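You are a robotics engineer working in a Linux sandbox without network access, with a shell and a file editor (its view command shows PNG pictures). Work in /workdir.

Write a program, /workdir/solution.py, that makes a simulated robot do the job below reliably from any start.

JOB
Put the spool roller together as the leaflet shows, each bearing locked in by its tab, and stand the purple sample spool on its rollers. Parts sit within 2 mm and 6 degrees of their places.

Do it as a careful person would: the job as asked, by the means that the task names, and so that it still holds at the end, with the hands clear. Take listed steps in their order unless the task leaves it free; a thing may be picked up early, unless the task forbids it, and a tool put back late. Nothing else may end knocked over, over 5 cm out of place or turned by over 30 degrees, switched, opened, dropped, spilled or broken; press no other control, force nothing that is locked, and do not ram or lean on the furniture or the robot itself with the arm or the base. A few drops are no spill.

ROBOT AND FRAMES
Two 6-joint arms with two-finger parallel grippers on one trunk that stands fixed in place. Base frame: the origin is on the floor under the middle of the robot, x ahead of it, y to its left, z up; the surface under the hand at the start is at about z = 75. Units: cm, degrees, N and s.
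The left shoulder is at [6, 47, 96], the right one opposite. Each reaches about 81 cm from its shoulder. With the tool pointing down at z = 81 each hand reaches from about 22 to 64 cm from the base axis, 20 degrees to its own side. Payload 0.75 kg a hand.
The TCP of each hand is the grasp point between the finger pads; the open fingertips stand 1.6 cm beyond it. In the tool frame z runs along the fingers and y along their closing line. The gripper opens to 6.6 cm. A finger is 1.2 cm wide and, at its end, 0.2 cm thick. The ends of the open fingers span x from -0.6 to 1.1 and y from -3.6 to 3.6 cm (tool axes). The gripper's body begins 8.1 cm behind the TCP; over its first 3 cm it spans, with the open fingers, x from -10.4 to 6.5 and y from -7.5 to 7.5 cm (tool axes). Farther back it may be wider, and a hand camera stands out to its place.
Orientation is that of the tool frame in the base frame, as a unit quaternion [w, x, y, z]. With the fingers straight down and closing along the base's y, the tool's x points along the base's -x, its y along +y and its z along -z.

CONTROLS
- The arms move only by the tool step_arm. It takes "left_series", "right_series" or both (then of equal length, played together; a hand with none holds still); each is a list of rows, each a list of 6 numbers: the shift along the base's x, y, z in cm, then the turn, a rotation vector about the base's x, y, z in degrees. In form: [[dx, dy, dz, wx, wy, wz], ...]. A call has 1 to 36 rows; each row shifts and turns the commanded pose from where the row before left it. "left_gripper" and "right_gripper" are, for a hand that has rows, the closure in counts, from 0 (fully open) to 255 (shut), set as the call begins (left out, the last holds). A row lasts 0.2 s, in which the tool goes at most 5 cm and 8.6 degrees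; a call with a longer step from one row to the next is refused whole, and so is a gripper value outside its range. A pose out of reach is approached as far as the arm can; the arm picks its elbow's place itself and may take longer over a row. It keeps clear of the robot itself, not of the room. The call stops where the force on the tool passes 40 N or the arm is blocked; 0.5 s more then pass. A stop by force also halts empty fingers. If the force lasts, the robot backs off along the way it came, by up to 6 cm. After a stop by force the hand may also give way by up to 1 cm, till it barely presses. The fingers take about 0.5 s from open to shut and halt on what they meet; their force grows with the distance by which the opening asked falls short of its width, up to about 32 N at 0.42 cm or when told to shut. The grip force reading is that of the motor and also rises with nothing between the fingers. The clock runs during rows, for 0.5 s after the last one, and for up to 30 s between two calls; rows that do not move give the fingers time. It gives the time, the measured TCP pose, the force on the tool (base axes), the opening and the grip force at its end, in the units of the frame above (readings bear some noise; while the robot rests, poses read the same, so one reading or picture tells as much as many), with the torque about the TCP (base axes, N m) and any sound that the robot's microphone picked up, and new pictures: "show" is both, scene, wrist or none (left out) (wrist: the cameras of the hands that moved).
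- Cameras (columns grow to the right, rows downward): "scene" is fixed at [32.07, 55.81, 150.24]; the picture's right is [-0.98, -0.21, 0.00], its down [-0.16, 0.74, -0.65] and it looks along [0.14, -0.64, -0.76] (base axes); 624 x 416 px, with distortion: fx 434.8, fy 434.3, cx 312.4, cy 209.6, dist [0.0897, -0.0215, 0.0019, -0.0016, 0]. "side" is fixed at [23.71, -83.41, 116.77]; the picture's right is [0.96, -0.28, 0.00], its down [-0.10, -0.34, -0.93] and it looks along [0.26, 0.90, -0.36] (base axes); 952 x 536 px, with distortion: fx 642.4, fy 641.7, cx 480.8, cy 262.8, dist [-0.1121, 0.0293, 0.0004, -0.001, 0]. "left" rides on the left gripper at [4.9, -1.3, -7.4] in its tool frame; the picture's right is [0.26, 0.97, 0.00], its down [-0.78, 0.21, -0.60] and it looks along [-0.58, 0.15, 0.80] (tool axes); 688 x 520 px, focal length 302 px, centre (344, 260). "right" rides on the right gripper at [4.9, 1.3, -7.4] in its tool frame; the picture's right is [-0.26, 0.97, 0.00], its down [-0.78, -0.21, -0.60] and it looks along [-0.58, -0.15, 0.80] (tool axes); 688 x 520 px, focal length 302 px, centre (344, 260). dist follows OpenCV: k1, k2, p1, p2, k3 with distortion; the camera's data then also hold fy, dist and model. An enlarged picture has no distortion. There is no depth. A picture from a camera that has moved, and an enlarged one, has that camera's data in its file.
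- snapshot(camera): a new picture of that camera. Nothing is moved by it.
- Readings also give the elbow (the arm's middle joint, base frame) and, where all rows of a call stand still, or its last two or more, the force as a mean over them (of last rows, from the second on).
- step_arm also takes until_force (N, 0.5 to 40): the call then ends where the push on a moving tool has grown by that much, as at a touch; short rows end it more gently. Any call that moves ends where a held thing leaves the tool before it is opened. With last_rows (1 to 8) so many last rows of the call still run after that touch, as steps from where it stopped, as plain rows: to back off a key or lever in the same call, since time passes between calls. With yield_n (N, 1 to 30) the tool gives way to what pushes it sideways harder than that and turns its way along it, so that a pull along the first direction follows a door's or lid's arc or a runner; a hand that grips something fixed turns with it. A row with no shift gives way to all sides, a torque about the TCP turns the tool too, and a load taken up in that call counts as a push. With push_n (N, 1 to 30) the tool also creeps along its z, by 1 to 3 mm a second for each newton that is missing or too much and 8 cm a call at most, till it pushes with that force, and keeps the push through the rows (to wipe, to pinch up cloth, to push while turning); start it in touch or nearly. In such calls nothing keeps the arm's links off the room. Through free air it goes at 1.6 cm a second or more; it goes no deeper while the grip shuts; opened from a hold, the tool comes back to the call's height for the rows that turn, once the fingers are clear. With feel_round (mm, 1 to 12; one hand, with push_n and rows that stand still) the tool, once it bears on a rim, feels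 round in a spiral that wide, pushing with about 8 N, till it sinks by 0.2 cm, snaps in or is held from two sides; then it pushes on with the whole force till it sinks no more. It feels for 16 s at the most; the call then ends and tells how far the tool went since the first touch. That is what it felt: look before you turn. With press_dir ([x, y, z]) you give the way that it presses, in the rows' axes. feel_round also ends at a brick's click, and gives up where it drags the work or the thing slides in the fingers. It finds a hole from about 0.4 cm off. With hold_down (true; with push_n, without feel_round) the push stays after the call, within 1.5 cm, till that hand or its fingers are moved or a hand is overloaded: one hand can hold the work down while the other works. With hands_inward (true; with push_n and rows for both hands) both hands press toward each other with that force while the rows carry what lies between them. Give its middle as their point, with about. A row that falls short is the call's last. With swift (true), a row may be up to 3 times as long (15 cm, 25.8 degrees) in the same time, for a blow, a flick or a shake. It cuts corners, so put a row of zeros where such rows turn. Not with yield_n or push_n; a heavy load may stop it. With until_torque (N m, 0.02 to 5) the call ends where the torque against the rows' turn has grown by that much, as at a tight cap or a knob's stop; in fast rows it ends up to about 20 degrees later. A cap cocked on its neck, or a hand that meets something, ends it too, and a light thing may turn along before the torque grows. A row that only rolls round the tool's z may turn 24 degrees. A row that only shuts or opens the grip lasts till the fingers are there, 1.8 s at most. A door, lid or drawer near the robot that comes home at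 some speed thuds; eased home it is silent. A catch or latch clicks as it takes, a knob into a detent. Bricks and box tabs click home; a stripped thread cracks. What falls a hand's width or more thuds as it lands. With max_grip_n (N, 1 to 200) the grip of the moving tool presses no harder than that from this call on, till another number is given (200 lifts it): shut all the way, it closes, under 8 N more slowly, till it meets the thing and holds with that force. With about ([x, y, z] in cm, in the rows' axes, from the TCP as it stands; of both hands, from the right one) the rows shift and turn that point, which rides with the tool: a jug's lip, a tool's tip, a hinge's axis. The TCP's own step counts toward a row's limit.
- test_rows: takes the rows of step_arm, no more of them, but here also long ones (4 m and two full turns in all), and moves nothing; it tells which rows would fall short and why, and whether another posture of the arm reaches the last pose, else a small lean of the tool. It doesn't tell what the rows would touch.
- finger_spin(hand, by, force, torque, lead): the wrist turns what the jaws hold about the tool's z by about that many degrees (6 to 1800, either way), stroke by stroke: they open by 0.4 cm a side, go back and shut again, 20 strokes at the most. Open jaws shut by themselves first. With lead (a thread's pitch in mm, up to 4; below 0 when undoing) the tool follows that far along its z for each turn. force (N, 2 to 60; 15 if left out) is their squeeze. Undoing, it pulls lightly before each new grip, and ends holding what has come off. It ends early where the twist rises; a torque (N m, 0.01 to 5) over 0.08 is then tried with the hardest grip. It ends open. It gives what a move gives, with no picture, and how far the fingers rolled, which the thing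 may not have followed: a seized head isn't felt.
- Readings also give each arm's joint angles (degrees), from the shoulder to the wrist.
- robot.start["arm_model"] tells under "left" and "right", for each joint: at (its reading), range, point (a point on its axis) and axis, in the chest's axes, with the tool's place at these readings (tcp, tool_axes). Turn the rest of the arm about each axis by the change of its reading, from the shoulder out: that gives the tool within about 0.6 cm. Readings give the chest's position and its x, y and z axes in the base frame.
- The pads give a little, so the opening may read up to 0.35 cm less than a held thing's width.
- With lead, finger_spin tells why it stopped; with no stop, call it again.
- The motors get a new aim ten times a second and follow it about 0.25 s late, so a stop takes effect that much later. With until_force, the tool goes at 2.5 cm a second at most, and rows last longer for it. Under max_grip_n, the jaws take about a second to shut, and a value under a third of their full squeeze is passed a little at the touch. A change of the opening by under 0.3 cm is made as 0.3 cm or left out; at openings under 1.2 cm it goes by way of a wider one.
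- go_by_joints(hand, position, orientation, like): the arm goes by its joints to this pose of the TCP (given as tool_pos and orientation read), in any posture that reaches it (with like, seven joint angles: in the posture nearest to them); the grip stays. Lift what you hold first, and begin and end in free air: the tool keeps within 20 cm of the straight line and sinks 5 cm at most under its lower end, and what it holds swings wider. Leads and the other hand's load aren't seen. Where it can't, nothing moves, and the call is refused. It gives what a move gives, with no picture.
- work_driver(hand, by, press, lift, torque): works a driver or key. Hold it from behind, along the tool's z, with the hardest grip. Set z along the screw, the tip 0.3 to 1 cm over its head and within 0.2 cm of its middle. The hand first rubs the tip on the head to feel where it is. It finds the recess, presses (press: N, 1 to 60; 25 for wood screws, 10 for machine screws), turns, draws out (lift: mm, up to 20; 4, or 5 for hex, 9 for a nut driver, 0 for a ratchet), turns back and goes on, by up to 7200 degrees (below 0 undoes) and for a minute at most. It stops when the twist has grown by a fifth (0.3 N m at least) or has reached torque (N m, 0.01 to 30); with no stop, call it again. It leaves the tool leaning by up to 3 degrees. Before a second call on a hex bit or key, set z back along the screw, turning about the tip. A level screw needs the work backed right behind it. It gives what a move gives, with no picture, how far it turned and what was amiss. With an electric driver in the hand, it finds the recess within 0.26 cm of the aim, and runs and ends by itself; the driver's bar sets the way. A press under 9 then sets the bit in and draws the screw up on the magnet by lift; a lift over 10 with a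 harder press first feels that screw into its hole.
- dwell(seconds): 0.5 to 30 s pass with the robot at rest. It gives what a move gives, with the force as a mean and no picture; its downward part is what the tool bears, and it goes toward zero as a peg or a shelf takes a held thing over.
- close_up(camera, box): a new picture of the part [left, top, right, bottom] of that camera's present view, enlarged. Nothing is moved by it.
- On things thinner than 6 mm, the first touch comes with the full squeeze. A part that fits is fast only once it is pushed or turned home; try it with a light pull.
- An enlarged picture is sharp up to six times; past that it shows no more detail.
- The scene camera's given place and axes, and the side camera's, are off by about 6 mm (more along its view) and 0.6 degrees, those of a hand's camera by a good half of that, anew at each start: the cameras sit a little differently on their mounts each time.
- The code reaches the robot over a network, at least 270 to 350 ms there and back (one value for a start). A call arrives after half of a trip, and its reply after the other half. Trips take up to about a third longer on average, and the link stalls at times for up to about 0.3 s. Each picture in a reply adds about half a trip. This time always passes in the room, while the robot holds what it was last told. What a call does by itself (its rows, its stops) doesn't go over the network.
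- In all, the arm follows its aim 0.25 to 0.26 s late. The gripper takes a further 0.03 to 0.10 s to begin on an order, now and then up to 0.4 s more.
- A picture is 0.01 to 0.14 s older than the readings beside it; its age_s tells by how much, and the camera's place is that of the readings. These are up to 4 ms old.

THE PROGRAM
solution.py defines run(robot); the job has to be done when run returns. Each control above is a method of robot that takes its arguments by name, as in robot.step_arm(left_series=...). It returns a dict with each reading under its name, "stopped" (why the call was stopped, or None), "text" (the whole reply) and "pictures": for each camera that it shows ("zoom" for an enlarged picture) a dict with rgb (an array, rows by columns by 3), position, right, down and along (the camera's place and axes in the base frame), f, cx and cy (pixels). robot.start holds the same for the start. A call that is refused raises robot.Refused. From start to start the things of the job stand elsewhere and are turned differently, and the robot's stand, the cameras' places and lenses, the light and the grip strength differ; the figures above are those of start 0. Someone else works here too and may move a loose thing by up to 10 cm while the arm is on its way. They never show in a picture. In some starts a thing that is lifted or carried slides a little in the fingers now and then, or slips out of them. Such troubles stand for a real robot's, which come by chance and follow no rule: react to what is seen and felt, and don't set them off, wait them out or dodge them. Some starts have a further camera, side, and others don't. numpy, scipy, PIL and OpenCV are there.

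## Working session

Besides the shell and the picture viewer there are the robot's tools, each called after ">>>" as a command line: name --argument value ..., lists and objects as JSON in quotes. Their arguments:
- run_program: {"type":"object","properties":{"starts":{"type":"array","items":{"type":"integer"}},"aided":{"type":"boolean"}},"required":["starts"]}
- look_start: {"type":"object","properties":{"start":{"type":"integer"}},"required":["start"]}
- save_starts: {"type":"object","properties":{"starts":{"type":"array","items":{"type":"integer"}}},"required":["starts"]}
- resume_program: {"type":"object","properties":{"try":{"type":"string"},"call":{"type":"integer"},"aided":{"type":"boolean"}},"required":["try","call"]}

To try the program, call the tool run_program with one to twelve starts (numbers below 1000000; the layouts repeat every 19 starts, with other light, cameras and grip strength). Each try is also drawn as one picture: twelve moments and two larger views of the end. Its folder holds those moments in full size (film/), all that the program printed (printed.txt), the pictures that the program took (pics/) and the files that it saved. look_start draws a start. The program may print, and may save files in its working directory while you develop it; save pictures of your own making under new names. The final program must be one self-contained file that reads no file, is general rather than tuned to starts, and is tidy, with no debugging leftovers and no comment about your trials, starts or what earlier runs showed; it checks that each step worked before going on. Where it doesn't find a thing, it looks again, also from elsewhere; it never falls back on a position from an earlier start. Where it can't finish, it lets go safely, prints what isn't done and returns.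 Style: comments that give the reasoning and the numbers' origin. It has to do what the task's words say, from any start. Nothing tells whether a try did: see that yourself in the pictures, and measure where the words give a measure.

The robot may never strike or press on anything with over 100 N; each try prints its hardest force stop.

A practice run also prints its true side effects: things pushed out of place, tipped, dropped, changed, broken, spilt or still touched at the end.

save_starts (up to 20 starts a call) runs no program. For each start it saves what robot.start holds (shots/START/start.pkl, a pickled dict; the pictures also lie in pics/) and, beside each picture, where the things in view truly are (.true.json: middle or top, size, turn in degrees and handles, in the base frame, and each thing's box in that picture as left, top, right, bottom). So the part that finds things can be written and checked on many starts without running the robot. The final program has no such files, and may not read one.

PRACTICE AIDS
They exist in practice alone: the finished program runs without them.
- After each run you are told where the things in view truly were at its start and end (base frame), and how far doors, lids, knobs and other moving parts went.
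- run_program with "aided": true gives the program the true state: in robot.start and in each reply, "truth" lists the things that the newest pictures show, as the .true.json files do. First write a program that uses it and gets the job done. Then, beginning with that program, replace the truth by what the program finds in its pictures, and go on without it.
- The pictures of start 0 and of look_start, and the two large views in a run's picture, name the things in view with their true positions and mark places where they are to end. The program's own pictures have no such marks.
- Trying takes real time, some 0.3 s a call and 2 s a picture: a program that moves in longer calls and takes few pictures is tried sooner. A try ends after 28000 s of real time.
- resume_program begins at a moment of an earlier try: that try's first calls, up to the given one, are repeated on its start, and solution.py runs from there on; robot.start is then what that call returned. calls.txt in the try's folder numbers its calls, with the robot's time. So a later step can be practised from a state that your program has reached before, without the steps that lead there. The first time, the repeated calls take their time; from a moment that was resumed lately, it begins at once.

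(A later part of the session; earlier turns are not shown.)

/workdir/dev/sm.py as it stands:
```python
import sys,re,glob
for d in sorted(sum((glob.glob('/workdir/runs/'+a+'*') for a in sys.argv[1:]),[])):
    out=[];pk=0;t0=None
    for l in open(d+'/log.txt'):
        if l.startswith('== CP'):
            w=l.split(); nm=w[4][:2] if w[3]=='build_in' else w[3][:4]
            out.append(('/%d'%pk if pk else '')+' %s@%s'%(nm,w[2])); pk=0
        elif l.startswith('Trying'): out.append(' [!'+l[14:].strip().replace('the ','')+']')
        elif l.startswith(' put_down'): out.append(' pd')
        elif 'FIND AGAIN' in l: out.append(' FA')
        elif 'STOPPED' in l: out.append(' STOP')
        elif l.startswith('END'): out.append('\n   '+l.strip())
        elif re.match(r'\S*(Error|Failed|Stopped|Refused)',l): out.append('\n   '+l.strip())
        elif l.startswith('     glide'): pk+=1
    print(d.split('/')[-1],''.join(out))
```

>>> run_program --starts '[160,161,162,163,164,165,166,167,168,169,170,171]'

```text
start 160: the program ran to its end; ended at 1589 s after 754 calls; force stops 0; side effects: none; picture: runs/047_start160/film.png
truly, at the start (base frame, cm): roller base middle [43.4, -0.5, 75.7], turned -92.0 degrees; side frame middle [34.6, 12.4, 77.9], turned 91.0 degrees; roller middle [40.7, 20.9, 76.7], turned -89.0 degrees; small bearing middle [29.5, 17.7, 76.5], turned -89.0 degrees; locking tab middle [28.9, 22.4, 77.2], turned -89.0 degrees; small bearing middle [34.5, 17.8, 76.5], turned -89.0 degrees; locking tab middle [34.4, 22.6, 77.2], turned -89.0 degrees; side frame middle [36.8, -14.2, 77.9], turned -90.0 degrees; roller middle [43.0, -22.5, 76.7], turned -90.0 degrees; small bearing middle [31.8, -19.5, 76.5], turned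 -90.0 degrees; locking tab middle [31.3, -24.3, 77.2], turned -90.0 degrees; small bearing middle [39.3, -20.9, 76.5], turned 76.0 degrees; locking tab middle [33.9, -29.0, 75.9], turned 159.0 degrees; filament guide middle [34.2, 32.7, 77.7], turned -89.0 degrees; sample spool middle [36.9, -35.3, 82.0], turned -90.0 degrees; roller tray middle [34.4, 24.8, 75.6], turned -89.0 degrees
truly, at the end (base frame, cm): roller base middle [34.0, 0.2, 75.7], turned -89.0 degrees; side frame middle [34.0, 4.5, 77.9], turned 91.0 degrees; roller middle [31.0, 0.2, 78.8], turned -89.0 degrees; small bearing middle [31.0, 4.0, 78.8], turned 91.0 degrees; locking tab middle [31.0, 4.6, 80.0], turned -89.0 degrees; small bearing middle [37.0, 4.1, 78.8], turned 91.0 degrees; locking tab middle [37.0, 4.6, 80.0], turned -89.0 degrees; side frame middle [34.1, -4.1, 77.9], turned -89.0 degrees; roller middle [37.1, 0.3, 78.8], turned 91.0 degrees; small bearing middle [31.1, -3.6, 78.8], turned 90.0 degrees; locking tab middle [31.1, -4.2, 80.0], turned -90.0 degrees; small bearing middle [37.1, -3.6, 78.8], turned -89.0 degrees; locking tab middle [37.1, -4.1, 80.0], turned 91.0 degrees; filament guide middle [28.4, 0.1, 77.7], turned -89.0 degrees; sample spool middle [34.0, 0.2, 85.5], turned 91.0 degrees; spool tray middle [36.8, -26.5, 75.6], turned -90.0 degrees
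truly, parts that move: brass insert slides from 0 (shut) to 3 (open) mm: 0 at the start, 0 to 0 on the way, 0 at the end

start 161: the program ran to its end; ended at 1468 s after 675 calls; force stops 0; side effects: none; picture: runs/047_start161/film.png
truly, at the start (base frame, cm): roller base middle [35.3, -0.3, 75.7], turned -85.0 degrees; side frame middle [32.7, 12.9, 77.9], turned 88.0 degrees; roller middle [39.1, 21.0, 76.7], turned -92.0 degrees; small bearing middle [27.8, 18.4, 76.5], turned -92.0 degrees; locking tab middle [27.5, 23.2, 77.2], turned -92.0 degrees; small bearing middle [32.8, 18.2, 76.5], turned -92.0 degrees; locking tab middle [33.0, 23.0, 77.2], turned -92.0 degrees; side frame middle [32.0, -15.2, 77.9], turned -91.0 degrees; roller middle [38.1, -23.6, 76.7], turned -91.0 degrees; small bearing middle [26.9, -20.4, 76.5], turned -91.0 degrees; locking tab middle [26.3, -25.2, 77.2], turned -91.0 degrees; small bearing middle [31.9, -20.5, 76.5], turned -91.0 degrees; locking tab middle [31.8, -25.3, 77.2], turned -91.0 degrees; filament guide middle [33.3, 33.2, 77.7], turned -92.0 degrees; sample spool middle [31.7, -36.3, 82.0], turned -91.0 degrees; spool tray middle [31.8, -27.5, 75.6], turned -91.0 degrees
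truly, at the end (base frame, cm): roller base middle [34.8, -0.2, 75.7], turned -84.0 degrees; side frame middle [34.4, 4.1, 77.9], turned 96.0 degrees; roller middle [37.9, 0.1, 78.8], turned -84.0 degrees; small bearing middle [37.5, 3.9, 78.8], turned 96.0 degrees; locking tab middle [31.4, 3.8, 80.0], turned -84.0 degrees; small bearing middle [31.5, 3.3, 78.8], turned -84.0 degrees; locking tab middle [37.4, 4.5, 80.0], turned -84.0 degrees; side frame middle [35.3, -4.5, 77.9], turned -84.0 degrees; roller middle [31.8, -0.5, 78.8], turned 96.0 degrees; small bearing middle [38.2, -3.7, 78.8], turned 96.0 degrees; locking tab middle [38.3, -4.2, 80.0], turned -84.0 degrees; small bearing middle [32.2, -4.3, 78.8], turned 96.0 degrees; locking tab middle [32.3, -4.8, 80.0], turned 96.0 degrees; filament guide middle [29.3, -0.8, 77.7], turned 96.0 degrees; sample spool middle [34.9, -0.2, 85.5], turned 96.0 degrees; spool tray middle [31.8, -27.5, 75.6], turned -91.0 degrees
truly, parts that move: insert press knob slides from 0 (shut) to 75 (open) mm: -0 at the start, -0 to -0 on the way, -0 at the end

start 162: the program ran to its end; ended at 1517 s after 722 calls; force stops 0; side effects: none; picture: runs/047_start162/film.png
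truly, at the start (base frame, cm): roller base middle [52.9, -7.8, 75.7], turned 165.0 degrees; side frame middle [48.6, 7.3, 77.9], turned 90.0 degrees; roller middle [54.7, 15.7, 76.7], turned -90.0 degrees; small bearing middle [43.5, 12.6, 76.5], turned -90.0 degrees; locking tab middle [43.0, 17.4, 77.2], turned -90.0 degrees; small bearing middle [48.5, 12.6, 76.5], turned -90.0 degrees; locking tab middle [48.5, 17.4, 77.2], turned -90.0 degrees; side frame middle [46.8, -24.2, 77.9], turned -90.0 degrees; roller middle [53.0, -32.5, 76.7], turned -90.0 degrees; small bearing middle [41.8, -29.5, 76.5], turned -90.0 degrees; locking tab middle [41.3, -34.3, 77.2], turned -90.0 degrees; small bearing middle [46.8, -29.5, 76.5], turned -90.0 degrees; locking tab middle [46.8, -34.3, 77.2], turned -90.0 degrees; filament guide middle [48.5, 27.6, 77.7], turned -90.0 degrees; sample spool middle [46.7, -46.3, 82.0], turned -86.0 degrees; roller tray middle [48.5, 19.6, 75.6], turned -90.0 degrees
truly, at the end (base frame, cm): roller base middle [43.0, -7.3, 75.7], turned -89.0 degrees; side frame middle [42.9, -3.0, 77.9], turned 91.0 degrees; roller middle [46.0, -7.3, 78.8], turned -89.0 degrees; small bearing middle [45.9, -3.4, 78.8], turned -89.0 degrees; locking tab middle [45.9, -2.9, 80.0], turned -89.0 degrees; small bearing middle [39.9, -3.6, 78.8], turned -89.0 degrees; locking tab middle [39.9, -3.0, 80.0], turned -89.0 degrees; side frame middle [43.1, -11.6, 77.9], turned -89.0 degrees; roller middle [40.0, -7.4, 78.8], turned 91.0 degrees; small bearing middle [40.1, -11.3, 78.8], turned -89.0 degrees; locking tab middle [46.1, -11.7, 80.0], turned -89.0 degrees; small bearing middle [46.1, -11.2, 78.8], turned -89.0 degrees; locking tab middle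 [40.1, -11.8, 80.0], turned 91.0 degrees; filament guide middle [37.4, -7.4, 77.7], turned -88.0 degrees; sample spool middle [43.0, -7.3, 85.5], turned 91.0 degrees; spool tray middle [46.5, -36.5, 75.6], turned -89.0 degrees

start 163: the program ran to its end; ended at 1598 s after 755 calls; force stops 0; side effects: none; picture: runs/047_start163/film.png
truly, at the start (base frame, cm): roller base middle [55.5, 5.1, 75.7], turned -163.0 degrees; side frame middle [45.4, 19.0, 77.9], turned 90.0 degrees; roller middle [51.7, 27.3, 76.7], turned -90.0 degrees; small bearing middle [40.4, 24.4, 76.5], turned -90.0 degrees; locking tab middle [40.0, 29.2, 77.2], turned -90.0 degrees; small bearing middle [45.4, 24.4, 76.5], turned -90.0 degrees; locking tab middle [45.5, 29.2, 77.2], turned -90.0 degrees; side frame middle [46.8, -9.2, 77.9], turned -90.0 degrees; roller middle [53.0, -17.5, 76.7], turned -90.0 degrees; small bearing middle [41.8, -14.5, 76.5], turned -90.0 degrees; locking tab middle [44.4, -23.6, 75.9], turned 140.0 degrees; small bearing middle [46.8, -14.5, 76.5], turned -90.0 degrees; locking tab middle [46.8, -19.3, 77.2], turned -90.0 degrees; filament guide middle [45.5, 39.4, 77.7], turned -90.0 degrees; sample spool middle [46.9, -30.3, 82.0], turned -90.0 degrees; roller tray middle [45.5, 31.4, 75.6], turned -90.0 degrees
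truly, at the end (base frame, cm): roller base middle [41.3, 3.1, 75.7], turned -91.0 degrees; side frame middle [41.4, 7.4, 77.9], turned 89.0 degrees; roller middle [38.3, 3.2, 78.8], turned -91.0 degrees; small bearing middle [44.4, 7.0, 78.8], turned -91.0 degrees; locking tab middle [44.4, 7.5, 80.0], turned -91.0 degrees; small bearing middle [38.4, 7.1, 78.8], turned -91.0 degrees; locking tab middle [38.4, 7.6, 80.0], turned -91.0 degrees; side frame middle [41.3, -1.2, 77.9], turned -91.0 degrees; roller middle [44.4, 3.1, 78.8], turned -91.0 degrees; small bearing middle [38.3, -0.7, 78.8], turned 89.0 degrees; locking tab middle [44.3, -1.3, 80.0], turned 89.0 degrees; small bearing middle [44.3, -0.8, 78.8], turned 89.0 degrees; locking tab middle [38.3, -1.2, 80.0], turned 89.0 degrees; filament guide middle [35.7, 3.2, 77.7], turned -91.0 degrees; sample spool middle [41.3, 3.3, 85.5], turned -91.0 degrees; roller tray middle [45.9, 31.4, 75.6], turned -90.0 degrees

start 164: the program ran to its end; ended at 1731 s after 772 calls; force stops 0; side effects: none; picture: runs/047_start164/film.png
truly, at the start (base frame, cm): roller base middle [35.7, -11.0, 75.7], turned -100.0 degrees; side frame middle [30.8, 4.5, 77.9], turned 91.0 degrees; roller middle [36.8, 13.0, 76.7], turned -89.0 degrees; small bearing middle [25.7, 9.8, 76.5], turned -89.0 degrees; locking tab middle [25.1, 14.6, 77.2], turned -89.0 degrees; small bearing middle [30.7, 9.9, 76.5], turned -89.0 degrees; locking tab middle [30.6, 14.7, 77.2], turned -89.0 degrees; side frame middle [33.1, -25.0, 77.9], turned -93.0 degrees; roller middle [38.9, -33.7, 76.7], turned -93.0 degrees; small bearing middle [27.8, -30.1, 76.5], turned -93.0 degrees; locking tab middle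 [27.0, -39.7, 75.9], turned 107.0 degrees; small bearing middle [33.0, -37.1, 76.5], turned -137.0 degrees; locking tab middle [34.9, -40.9, 75.9], turned 115.0 degrees; filament guide middle [30.4, 24.9, 77.7], turned -89.0 degrees; sample spool middle [32.2, -46.2, 82.0], turned -93.0 degrees; roller tray middle [30.5, 16.9, 75.6], turned -89.0 degrees
truly, at the end (base frame, cm): roller base middle [33.4, -8.6, 75.7], turned -90.0 degrees; side frame middle [33.4, -12.8, 77.9], turned -90.0 degrees; roller middle [30.4, -8.6, 78.8], turned -90.0 degrees; small bearing middle [30.4, -4.7, 78.8], turned 90.0 degrees; locking tab middle [36.4, -4.2, 80.0], turned 90.0 degrees; small bearing middle [36.4, -4.7, 78.8], turned 90.0 degrees; locking tab middle [30.4, -4.2, 80.0], turned -90.0 degrees; side frame middle [33.4, -4.3, 77.9], turned 90.0 degrees; roller middle [36.4, -8.6, 78.8], turned 90.0 degrees; small bearing middle [30.4, -12.4, 78.8], turned 90.0 degrees; locking tab middle [30.4, -12.9, 80.0], turned 90.0 degrees; small bearing middle [36.4, -12.4, 78.8], turned 90.0 degrees; locking tab middle [36.4, -12.9, 80.0], turned 90.0 degrees; filament guide middle [27.8, -8.6, 77.7], turned -90.0 degrees; sample spool middle [33.4, -8.6, 85.5], turned 90.0 degrees; spool tray middle [32.8, -37.6, 75.6], turned -93.0 degrees
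truly, parts that move: brass insert slides from 0 (shut) to 3 (open) mm: 0 at the start, 0 to 0 on the way, 0 at the end

start 165: the program ran to its end; ended at 1615 s after 752 calls; force stops 0; side effects: none; picture: runs/047_start165/film.png
truly, at the start (base frame, cm): roller base middle [51.1, 0.0, 75.7], turned -95.0 degrees; side frame middle [47.4, 14.3, 77.9], turned 89.0 degrees; roller middle [53.8, 22.5, 76.7], turned -91.0 degrees; small bearing middle [42.5, 19.7, 76.5], turned -91.0 degrees; locking tab middle [42.1, 24.5, 77.2], turned -91.0 degrees; small bearing middle [47.5, 19.6, 76.5], turned -91.0 degrees; locking tab middle [47.6, 24.4, 77.2], turned -91.0 degrees; side frame middle [47.5, -14.4, 77.9], turned -91.0 degrees; roller middle [51.6, -27.9, 76.7], turned 134.0 degrees; small bearing middle [42.4, -19.7, 76.5], turned -91.0 degrees; locking tab middle [41.9, -24.5, 77.2], turned -91.0 degrees; small bearing middle [48.6, -17.6, 76.5], turned -81.0 degrees; locking tab middle [44.6, -30.2, 75.9], turned -178.0 degrees; filament guide middle [47.8, 34.6, 77.7], turned -91.0 degrees; sample spool middle [47.1, -38.9, 82.0], turned 88.0 degrees; spool tray middle [47.3, -26.7, 75.6], turned -91.0 degrees
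truly, at the end (base frame, cm): roller base middle [43.4, -0.1, 75.7], turned -90.0 degrees; side frame middle [43.4, 4.2, 77.9], turned 90.0 degrees; roller middle [46.5, -0.1, 78.8], turned -90.0 degrees; small bearing middle [46.4, 3.8, 78.8], turned -90.0 degrees; locking tab middle [46.4, 4.3, 80.0], turned -90.0 degrees; small bearing middle [40.4, 3.8, 78.8], turned -90.0 degrees; locking tab middle [40.4, 4.3, 80.0], turned -90.0 degrees; side frame middle [43.4, -4.4, 77.9], turned -90.0 degrees; roller middle [40.4, -0.1, 78.8], turned -90.0 degrees; small bearing middle [40.4, -3.9, 78.8], turned -90.0 degrees; locking tab middle [40.4, -4.4, 80.0], turned -90.0 degrees; small bearing middle [46.4, -3.9, 78.8], turned -90.0 degrees; locking tab middle [46.4, -4.4, 80.0], turned 90.0 degrees; filament guide middle [37.8, 0.0, 77.7], turned -90.0 degrees; sample spool middle [43.5, 0.0, 85.6], turned -90.0 degrees; spool tray middle [47.3, -26.7, 75.6], turned -91.0 degrees

start 166: the program ran to its end; ended at 1621 s after 746 calls; force stops 0; side effects: none; picture: runs/047_start166/film.png
truly, at the start (base frame, cm): roller base middle [47.7, -10.5, 75.7], turned -87.0 degrees; side frame middle [46.3, 6.7, 77.9], turned 85.0 degrees; roller middle [53.2, 14.4, 76.7], turned -95.0 degrees; small bearing middle [41.8, 12.5, 76.5], turned -95.0 degrees; locking tab middle [41.7, 17.3, 77.2], turned -95.0 degrees; small bearing middle [46.7, 12.0, 76.5], turned -95.0 degrees; locking tab middle [47.2, 16.8, 77.2], turned -95.0 degrees; side frame middle [47.0, -23.4, 77.9], turned -89.0 degrees; roller middle [53.0, -34.2, 76.7], turned 84.0 degrees; small bearing middle [42.1, -28.8, 76.5], turned -89.0 degrees; locking tab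 middle [41.7, -33.6, 77.2], turned -89.0 degrees; small bearing middle [47.1, -28.7, 76.5], turned -89.0 degrees; locking tab middle [47.8, -39.5, 75.9], turned -109.0 degrees; filament guide middle [48.2, 27.0, 77.7], turned -95.0 degrees; sample spool middle [47.5, -44.5, 82.0], turned -89.0 degrees; roller tray middle [47.4, 19.0, 75.6], turned -95.0 degrees
truly, at the end (base frame, cm): roller base middle [42.7, -7.2, 75.7], turned -89.0 degrees; side frame middle [42.7, -2.9, 77.9], turned 91.0 degrees; roller middle [45.8, -7.1, 78.8], turned -89.0 degrees; small bearing middle [39.7, -3.5, 78.8], turned -89.0 degrees; locking tab middle [39.7, -2.9, 80.0], turned -89.0 degrees; small bearing middle [45.7, -3.4, 78.8], turned -89.0 degrees; locking tab middle [45.7, -2.8, 80.0], turned -89.0 degrees; side frame middle [42.8, -11.5, 77.9], turned -89.0 degrees; roller middle [39.7, -7.3, 78.8], turned -89.0 degrees; small bearing middle [39.8, -11.1, 78.8], turned 91.0 degrees; locking tab middle [39.9, -11.6, 80.0], turned -89.0 degrees; locking tab middle [45.9, -11.6, 80.0], turned 91.0 degrees; filament guide middle [37.2, -7.3, 77.7], turned -89.0 degrees; sample spool middle [42.8, -7.3, 85.5], turned -89.0 degrees; spool tray middle [47.1, -35.6, 75.6], turned -89.0 degrees; roller tray middle [47.4, 18.9, 75.6], turned -95.0 degrees

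start 167: the program ran to its end; ended at 1606 s after 758 calls; force stops 0; side effects: none; picture: runs/047_start167/film.png
truly, at the start (base frame, cm): roller base middle [42.5, -10.0, 75.7], turned -90.0 degrees; side frame middle [35.5, 3.7, 77.9], turned 83.0 degrees; roller middle [42.6, 11.3, 76.7], turned -97.0 degrees; small bearing middle [31.1, 9.6, 76.5], turned -97.0 degrees; locking tab middle [31.2, 14.4, 77.2], turned -97.0 degrees; small bearing middle [36.1, 9.0, 76.5], turned -97.0 degrees; locking tab middle [36.7, 13.8, 77.2], turned -97.0 degrees; side frame middle [36.1, -23.8, 77.9], turned -87.0 degrees; roller middle [42.7, -31.8, 76.7], turned -87.0 degrees; small bearing middle [31.4, -29.4, 76.5], turned -87.0 degrees; locking tab middle [31.1, -34.2, 77.2], turned -87.0 degrees; small bearing middle [39.0, -30.0, 76.5], turned 118.0 degrees; locking tab middle [39.1, -36.4, 75.9], turned 150.0 degrees; filament guide middle [37.8, 23.9, 77.7], turned -97.0 degrees; sample spool middle [37.3, -44.9, 82.0], turned -87.0 degrees; roller tray middle [36.9, 16.0, 75.6], turned -97.0 degrees
truly, at the end (base frame, cm): roller base middle [33.4, -8.0, 75.7], turned -93.0 degrees; side frame middle [33.6, -3.6, 77.9], turned 87.0 degrees; roller middle [30.3, -7.8, 78.8], turned -93.0 degrees; small bearing middle [36.6, -4.2, 78.8], turned 87.0 degrees; locking tab middle [36.6, -3.7, 80.0], turned -93.0 degrees; small bearing middle [30.6, -3.9, 78.8], turned -93.0 degrees; locking tab middle [30.6, -3.4, 80.0], turned -93.0 degrees; side frame middle [33.1, -12.3, 77.9], turned -93.0 degrees; roller middle [36.4, -8.2, 78.8], turned 87.0 degrees; small bearing middle [30.1, -11.6, 78.8], turned 87.0 degrees; locking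 tab middle [36.1, -12.5, 80.0], turned -93.0 degrees; small bearing middle [36.1, -11.9, 78.8], turned 87.0 degrees; locking tab middle [30.1, -12.2, 80.0], turned -93.0 degrees; filament guide middle [27.8, -7.7, 77.7], turned -94.0 degrees; sample spool middle [33.3, -7.9, 85.5], turned -94.0 degrees; spool tray middle [36.8, -36.1, 75.6], turned -87.0 degrees
truly, parts that move: brass insert slides from 0 (shut) to 3 (open) mm: 0 at the start, 0 to 0 on the way, 0 at the end

start 168: the program ran to its end; ended at 1565 s after 737 calls; force stops 0; side effects: none; picture: runs/047_start168/film.png
truly, at the start (base frame, cm): roller base middle [55.9, -4.4, 75.7], turned -86.0 degrees; side frame middle [48.3, 9.0, 77.9], turned 95.0 degrees; roller middle [53.8, 17.9, 76.7], turned -85.0 degrees; small bearing middle [42.9, 13.9, 76.5], turned -85.0 degrees; locking tab middle [42.0, 18.6, 77.2], turned -85.0 degrees; small bearing middle [47.9, 14.3, 76.5], turned -85.0 degrees; locking tab middle [47.5, 19.1, 77.2], turned -85.0 degrees; side frame middle [47.3, -19.0, 77.9], turned -89.0 degrees; roller middle [53.7, -27.3, 76.7], turned -89.0 degrees; small bearing middle [42.4, -24.5, 76.5], turned -89.0 degrees; locking tab middle [42.0, -29.3, 77.2], turned -89.0 degrees; small bearing middle [47.4, -24.4, 76.5], turned -89.0 degrees; locking tab middle [45.1, -33.9, 75.9], turned 97.0 degrees; filament guide middle [46.6, 29.3, 77.7], turned -85.0 degrees; sample spool middle [47.8, -40.2, 82.0], turned -89.0 degrees; roller tray middle [47.3, 21.3, 75.6], turned -85.0 degrees
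truly, at the end (base frame, cm): roller base middle [43.3, -3.6, 75.7], turned -90.0 degrees; side frame middle [43.4, 0.7, 77.9], turned 90.0 degrees; roller middle [46.4, -3.7, 78.8], turned -90.0 degrees; small bearing middle [46.4, 0.2, 78.8], turned -90.0 degrees; locking tab middle [46.4, 0.8, 80.0], turned -90.0 degrees; small bearing middle [40.4, 0.2, 78.8], turned -90.0 degrees; locking tab middle [40.4, 0.8, 80.0], turned -90.0 degrees; side frame middle [43.3, -7.9, 77.9], turned -90.0 degrees; roller middle [40.3, -3.6, 78.8], turned 90.0 degrees; small bearing middle [40.3, -7.5, 78.8], turned 90.0 degrees; locking tab middle [46.3, -8.0, 80.0], turned -90.0 degrees; small bearing middle [46.3, -7.5, 78.8], turned 90.0 degrees; locking tab middle [40.3, -8.0, 80.0], turned 90.0 degrees; filament guide middle [37.8, -3.6, 77.7], turned -90.0 degrees; sample spool middle [43.3, -3.4, 85.5], turned -91.0 degrees; spool tray middle [47.5, -31.4, 75.6], turned -89.0 degrees

start 169: the program ran to its end; ended at 1835 s after 828 calls; force stops 0; side effects: none; picture: runs/047_start169/film.png
truly, at the start (base frame, cm): roller base middle [35.5, -9.6, 75.7], turned -169.0 degrees; side frame middle [37.3, 5.9, 77.9], turned 96.0 degrees; roller middle [42.6, 14.8, 76.7], turned -84.0 degrees; small bearing middle [31.7, 10.6, 76.5], turned -84.0 degrees; locking tab middle [30.7, 15.3, 77.2], turned -84.0 degrees; small bearing middle [36.7, 11.2, 76.5], turned -84.0 degrees; locking tab middle [36.2, 15.9, 77.2], turned -84.0 degrees; side frame middle [38.2, -25.1, 77.9], turned -91.0 degrees; roller middle [44.2, -33.5, 76.7], turned -91.0 degrees; small bearing middle [33.1, -30.3, 76.5], turned -91.0 degrees; locking tab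 middle [32.5, -35.1, 77.2], turned -91.0 degrees; small bearing middle [37.4, -33.6, 76.5], turned 167.0 degrees; locking tab middle [38.0, -35.2, 77.2], turned -91.0 degrees; filament guide middle [35.1, 26.1, 77.7], turned -84.0 degrees; sample spool middle [37.8, -46.2, 82.0], turned -91.0 degrees; roller tray middle [36.0, 18.1, 75.6], turned -84.0 degrees
truly, at the end (base frame, cm): roller base middle [34.3, -8.1, 75.7], turned -89.0 degrees; side frame middle [34.2, -3.8, 77.9], turned 91.0 degrees; roller middle [31.3, -8.2, 78.8], turned -89.0 degrees; small bearing middle [37.4, -11.9, 78.8], turned -89.0 degrees; locking tab middle [37.2, -3.6, 80.0], turned -89.0 degrees; small bearing middle [31.2, -4.3, 78.8], turned 91.0 degrees; locking tab middle [31.2, -3.8, 80.0], turned -89.0 degrees; side frame middle [34.4, -12.4, 77.9], turned -89.0 degrees; roller middle [37.3, -8.0, 78.8], turned 91.0 degrees; small bearing middle [31.4, -12.1, 78.8], turned 91.0 degrees; locking tab middle [37.4, -12.4, 80.0], turned -89.0 degrees; small bearing middle [37.2, -4.2, 78.8], turned -89.0 degrees; locking tab middle [31.4, -12.6, 80.0], turned 91.0 degrees; filament guide middle [28.7, -8.2, 77.7], turned 92.0 degrees; sample spool middle [34.3, -8.0, 85.5], turned 91.0 degrees; spool tray middle [37.9, -37.4, 75.6], turned -91.0 degrees
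truly, parts that move: brass insert slides from 0 (shut) to 3 (open) mm: 0 at the start, 0 to 0 on the way, 0 at the end

start 170: the program ran to its end; ended at 1633 s after 719 calls; force stops 0; side effects: none; picture: runs/047_start170/film.png
truly, at the start (base frame, cm): roller base middle [39.0, 0.0, 75.7], turned -92.0 degrees; side frame middle [33.0, 14.8, 77.9], turned 96.0 degrees; roller middle [38.3, 23.8, 76.7], turned -84.0 degrees; small bearing middle [27.5, 19.6, 76.5], turned -84.0 degrees; locking tab middle [26.5, 24.3, 77.2], turned -84.0 degrees; small bearing middle [32.4, 20.1, 76.5], turned -84.0 degrees; locking tab middle [31.9, 24.9, 77.2], turned -84.0 degrees; side frame middle [32.0, -14.8, 77.9], turned -89.0 degrees; roller middle [38.4, -23.0, 76.7], turned -89.0 degrees; small bearing middle [27.1, -20.2, 76.5], turned -89.0 degrees; locking tab middle [26.7, -25.0, 77.2], turned -89.0 degrees; small bearing middle [35.3, -19.4, 76.5], turned -178.0 degrees; locking tab middle [33.7, -30.3, 75.9], turned 89.0 degrees; filament guide middle [30.8, 35.0, 77.7], turned -84.0 degrees; sample spool middle [32.5, -35.9, 82.0], turned -89.0 degrees; roller tray middle [31.7, 27.1, 75.6], turned -84.0 degrees
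truly, at the end (base frame, cm): roller base middle [34.1, 0.6, 75.7], turned -89.0 degrees; side frame middle [34.1, 4.9, 77.9], turned 91.0 degrees; roller middle [37.2, 0.7, 78.8], turned -89.0 degrees; small bearing middle [31.1, 4.5, 78.8], turned 91.0 degrees; locking tab middle [37.1, 5.0, 80.0], turned -89.0 degrees; small bearing middle [37.1, 4.5, 78.8], turned 91.0 degrees; locking tab middle [31.1, 5.0, 80.0], turned -89.0 degrees; side frame middle [34.2, -3.7, 77.9], turned -89.0 degrees; roller middle [31.1, 0.6, 78.8], turned 91.0 degrees; small bearing middle [37.2, -3.2, 78.8], turned 91.0 degrees; locking tab middle [37.2, -3.8, 80.0], turned -89.0 degrees; locking tab middle [31.2, -3.8, 80.0], turned 91.0 degrees; filament guide middle [28.5, 0.5, 77.7], turned -90.0 degrees; sample spool middle [34.2, 0.6, 85.5], turned -89.0 degrees; spool tray middle [32.3, -27.1, 75.6], turned -89.0 degrees; roller tray middle [31.6, 26.9, 75.6], turned -84.0 degrees
truly, parts that move: insert press knob slides from 0 (shut) to 75 (open) mm: -0 at the start, -0 to -0 on the way, -0 at the end

start 171: the program ran to its end; ended at 1812 s after 828 calls; force stops 0; side effects: none; picture: runs/047_start171/film.png
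truly, at the start (base frame, cm): roller base middle [52.6, -4.0, 75.7], turned -78.0 degrees; side frame middle [47.2, 10.9, 77.9], turned 91.0 degrees; roller middle [53.2, 19.4, 76.7], turned -89.0 degrees; small bearing middle [42.0, 16.1, 76.5], turned -89.0 degrees; locking tab middle [41.4, 20.9, 77.2], turned -89.0 degrees; small bearing middle [47.0, 16.3, 76.5], turned -89.0 degrees; locking tab middle [46.9, 21.1, 77.2], turned -89.0 degrees; side frame middle [46.5, -18.5, 77.9], turned -93.0 degrees; roller middle [53.3, -31.1, 76.7], turned -123.0 degrees; small bearing middle [42.8, -22.0, 76.5], turned -51.0 degrees; locking tab middle [42.3, -33.4, 75.9], turned 32.0 degrees; small bearing middle [46.3, -23.8, 76.5], turned -93.0 degrees; locking tab middle [46.4, -33.1, 75.9], turned -10.0 degrees; filament guide middle [46.7, 31.3, 77.7], turned -89.0 degrees; sample spool middle [45.5, -39.6, 82.0], turned -93.0 degrees; roller tray middle [46.9, 23.3, 75.6], turned -89.0 degrees
truly, at the end (base frame, cm): roller base middle [42.0, -2.0, 75.7], turned -88.0 degrees; side frame middle [41.9, 2.3, 77.9], turned 92.0 degrees; roller middle [45.1, -1.8, 78.8], turned -88.0 degrees; small bearing middle [44.9, 2.1, 78.8], turned -88.0 degrees; locking tab middle [44.9, 2.6, 80.0], turned -88.0 degrees; small bearing middle [38.9, 1.8, 78.8], turned -88.0 degrees; locking tab middle [38.9, 2.3, 80.0], turned -88.0 degrees; side frame middle [42.2, -6.3, 77.9], turned -88.0 degrees; roller middle [39.0, -2.1, 78.8], turned 92.0 degrees; locking tab middle [39.3, -6.5, 80.0], turned 92.0 degrees; locking tab middle [45.3, -6.2, 80.0], turned 92.0 degrees; filament guide middle [36.5, -2.2, 77.7], turned -88.0 degrees; sample spool middle [42.1, -1.9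, 85.5], turned -88.0 degrees; spool tray middle [45.9, -30.8, 75.6], turned -93.0 degrees; roller tray middle [46.9, 23.3, 75.6], turned -89.0 degrees; red lead middle [48.3, -57.0, 75.2]
```

```bash
cd /workdir/dev; python3 sm.py 047 | cut -c1-260; python3 /tmp/cr2.py 047 | cut -c1-600 | grep -v "^   "; grep -h "undone" ../runs/047*/log.txt | sort | uniq -c
```

```text
047_start160  get_@0 plac@98 pd fr@123/4 fr@153/3 ro@190/6 ro@222/7 be@253/2 be@287/1 push@321 be@367/2 be@404/2 push@438 ta@510/5 ta@555/5 ta@596/5 ta@638/5 gu@681/5 sp@716/5 None@752 None@752
   END t 1589 cpu 124 calls 754 pics 178 built 15
047_start161  get_@0 plac@101 fr@101/3 fr@130/3 ro@163/6 ro@190/6 be@219/1 be@248/1 push@273 be@313/2 be@348/2 push@379 ta@434/5 ta@472/5 ta@514/5 ta@556/5 gu@600/3 sp@636/7 None@673 None@673
   END t 1467 cpu 135 calls 675 pics 178 built 15
047_start162  get_@0 plac@99 pd fr@126/6 fr@165/3 ro@198/6 ro@231/6 be@267/1 be@295/2 push@331 be@376/1 be@405/1 push@434 ta@490/5 ta@528/5 ta@567/5 ta@610/5 gu@651/5 sp@687/5 None@720 None@720
   END t 1517 cpu 128 calls 722 pics 178 built 15
047_start163  get_@0 plac@98 pd fr@128/9 fr@178/4 ro@214/6 ro@241/6 be@272/2 be@299/1 push@331 be@375/1 be@402/2 push@435 push@489 ta@525/5 ta@562/5 ta@602/5 ta@642/5 gu@679/4 sp@709/9 None@753 None@753
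   END t 1598 cpu 134 calls 755 pics 194 built 15
047_start164  get_@0 plac@106 pd fr@129 [!fingers do not get round frame] fr@141/3 fr@176/3 ro@211/6 ro@240/7 be@281/2 be@318 STOP [!stopped in row 15 (left hand): held thing left tool; commanded pose is now measured one] FA be@343/1 push@377 be@417/1 be@445/1
   END t 1730 cpu 146 calls 772 pics 196 built 15
047_start165  get_@0 plac@105 pd fr@134/3 fr@161/11 ro@226/6 ro@256/6 be@286/1 be@314/1 push@341 be@382/1 be@408/1 push@437 ta@490/5 ta@527/5 ta@563/5 ta@601 pd/5 gu@669/7 sp@714/9 None@750 None@750
   END t 1614 cpu 138 calls 752 pics 198 built 15
047_start166  get_@0 plac@110 pd fr@135/5 fr@168/4 ro@201/6 ro@233/7 be@267/1 be@296/3 push@329 be@368/1 be@398/1 push@426 ta@480/5 ta@518/5 ta@560/5 ta@600 pd/5 gu@677/5 sp@709/7 None@745 None@745
   END t 1621 cpu 132 calls 746 pics 193 built 15
047_start167  get_@0 plac@101 pd fr@121/3 fr@152/3 ro@185/6 ro@213/5 be@247/1 be@275/1 push@303 be@350/1 be@381/2 push@424 ta@487/5 ta@529/5 ta@566/5 ta@605 pd/5 gu@675/9 sp@724/5 None@757 None@757
   END t 1606 cpu 135 calls 758 pics 189 built 15
047_start168  get_@0 plac@103 pd fr@130/5 fr@162/5 ro@202/6 ro@236/6 be@272/2 be@302/2 push@332 be@375/1 be@406/3 push@446 ta@508/5 ta@549/5 ta@586/5 ta@628/5 gu@669/4 sp@700/5 None@736 None@736
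   END t 1564 cpu 125 calls 737 pics 181 built 15
047_start169  get_@0 FA plac@132 pd fr@156/3 fr@191/4 ro@227/6 ro@256/6 be@293/1 be@319/3 push@353 be@396/1 be@428 pd FA/1 push@539 ta@590/5 ta@632/5 ta@677/5 ta@717/5 gu@758/4 sp@787/9 None@826 None@826
   END t 1834 cpu 211 calls 828 pics 255 built 15
047_start170  get_@0 plac@129 pd fr@154/3 fr@183/5 ro@222/6 ro@251/6 be@283/2 be@312/2 push@342 be@382/1 be@412/1 push@440 ta@495/5 ta@531/5 ta@568/5 ta@605/5 gu@648/3 sp@679/11 None@717 None@717
   END t 1632 cpu 154 calls 719 pics 198 built 15
047_start171  get_@0 plac@99 pd fr@122 [!frame does not go down]/9 fr@174/9 fr@212/10 ro@269/6 ro@301/6 be@335/1 be@361/1 push@390 be@433/2 be@468/1 push@494 ta@555/5 ta@591/5 ta@635 pd/5 ta@698 pd/5 gu@761/3 sp@791/7 None@827 None@827
   END t 1812 cpu 133 calls 828 pics 198 built 15
left 23 0.03561503898482155
right 24 0.0443471156521669
160 0.04(-0.02) 0.06(-0.01); 161 -0.02(-0.01) 0.02(-0.02); 162 0.03(-0.01) 0.12(-0.01); 163 -0.04(-0.01) 0.00(-0.02); 164 -0.06(0.12) -0.01(-0.02); 165 -0.01(-0.01) 0.03(-0.02); 166 0.04(-0.01) 0.06(-0.01); 167 -0.02(-0.00) 0.04(-0.00); 168 0.02(-0.01) -0.04(-0.01); 169 0.03(-0.01) 0.11(-0.01); 170 0.01(-0.00) 0.01(-0.00); 171 -0.05(-0.01) -0.01(-0.02)
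     12 undone {}
```

```bash
cd /workdir/dev && cat build.sh && diff -rq src src_bak12; ./build.sh && python3 lint.py; awk 'length>120' ../solution.py | wc -l; wc ../solution.py; grep -n -i -E "open\(|pickle|truth|debug|start [0-9]|trial|imwrite|\.save\(" ../solution.py | head -30
```

```text
#!/bin/sh
# usage: build.sh [dev tail files]
cd /workdir/dev; cat src/*.py > lib.py; cat lib.py "$@" > ../solution.py
undefined set()
attrs set()
unused ['run'] []
0
  2547  18476 134702 ../solution.py
```

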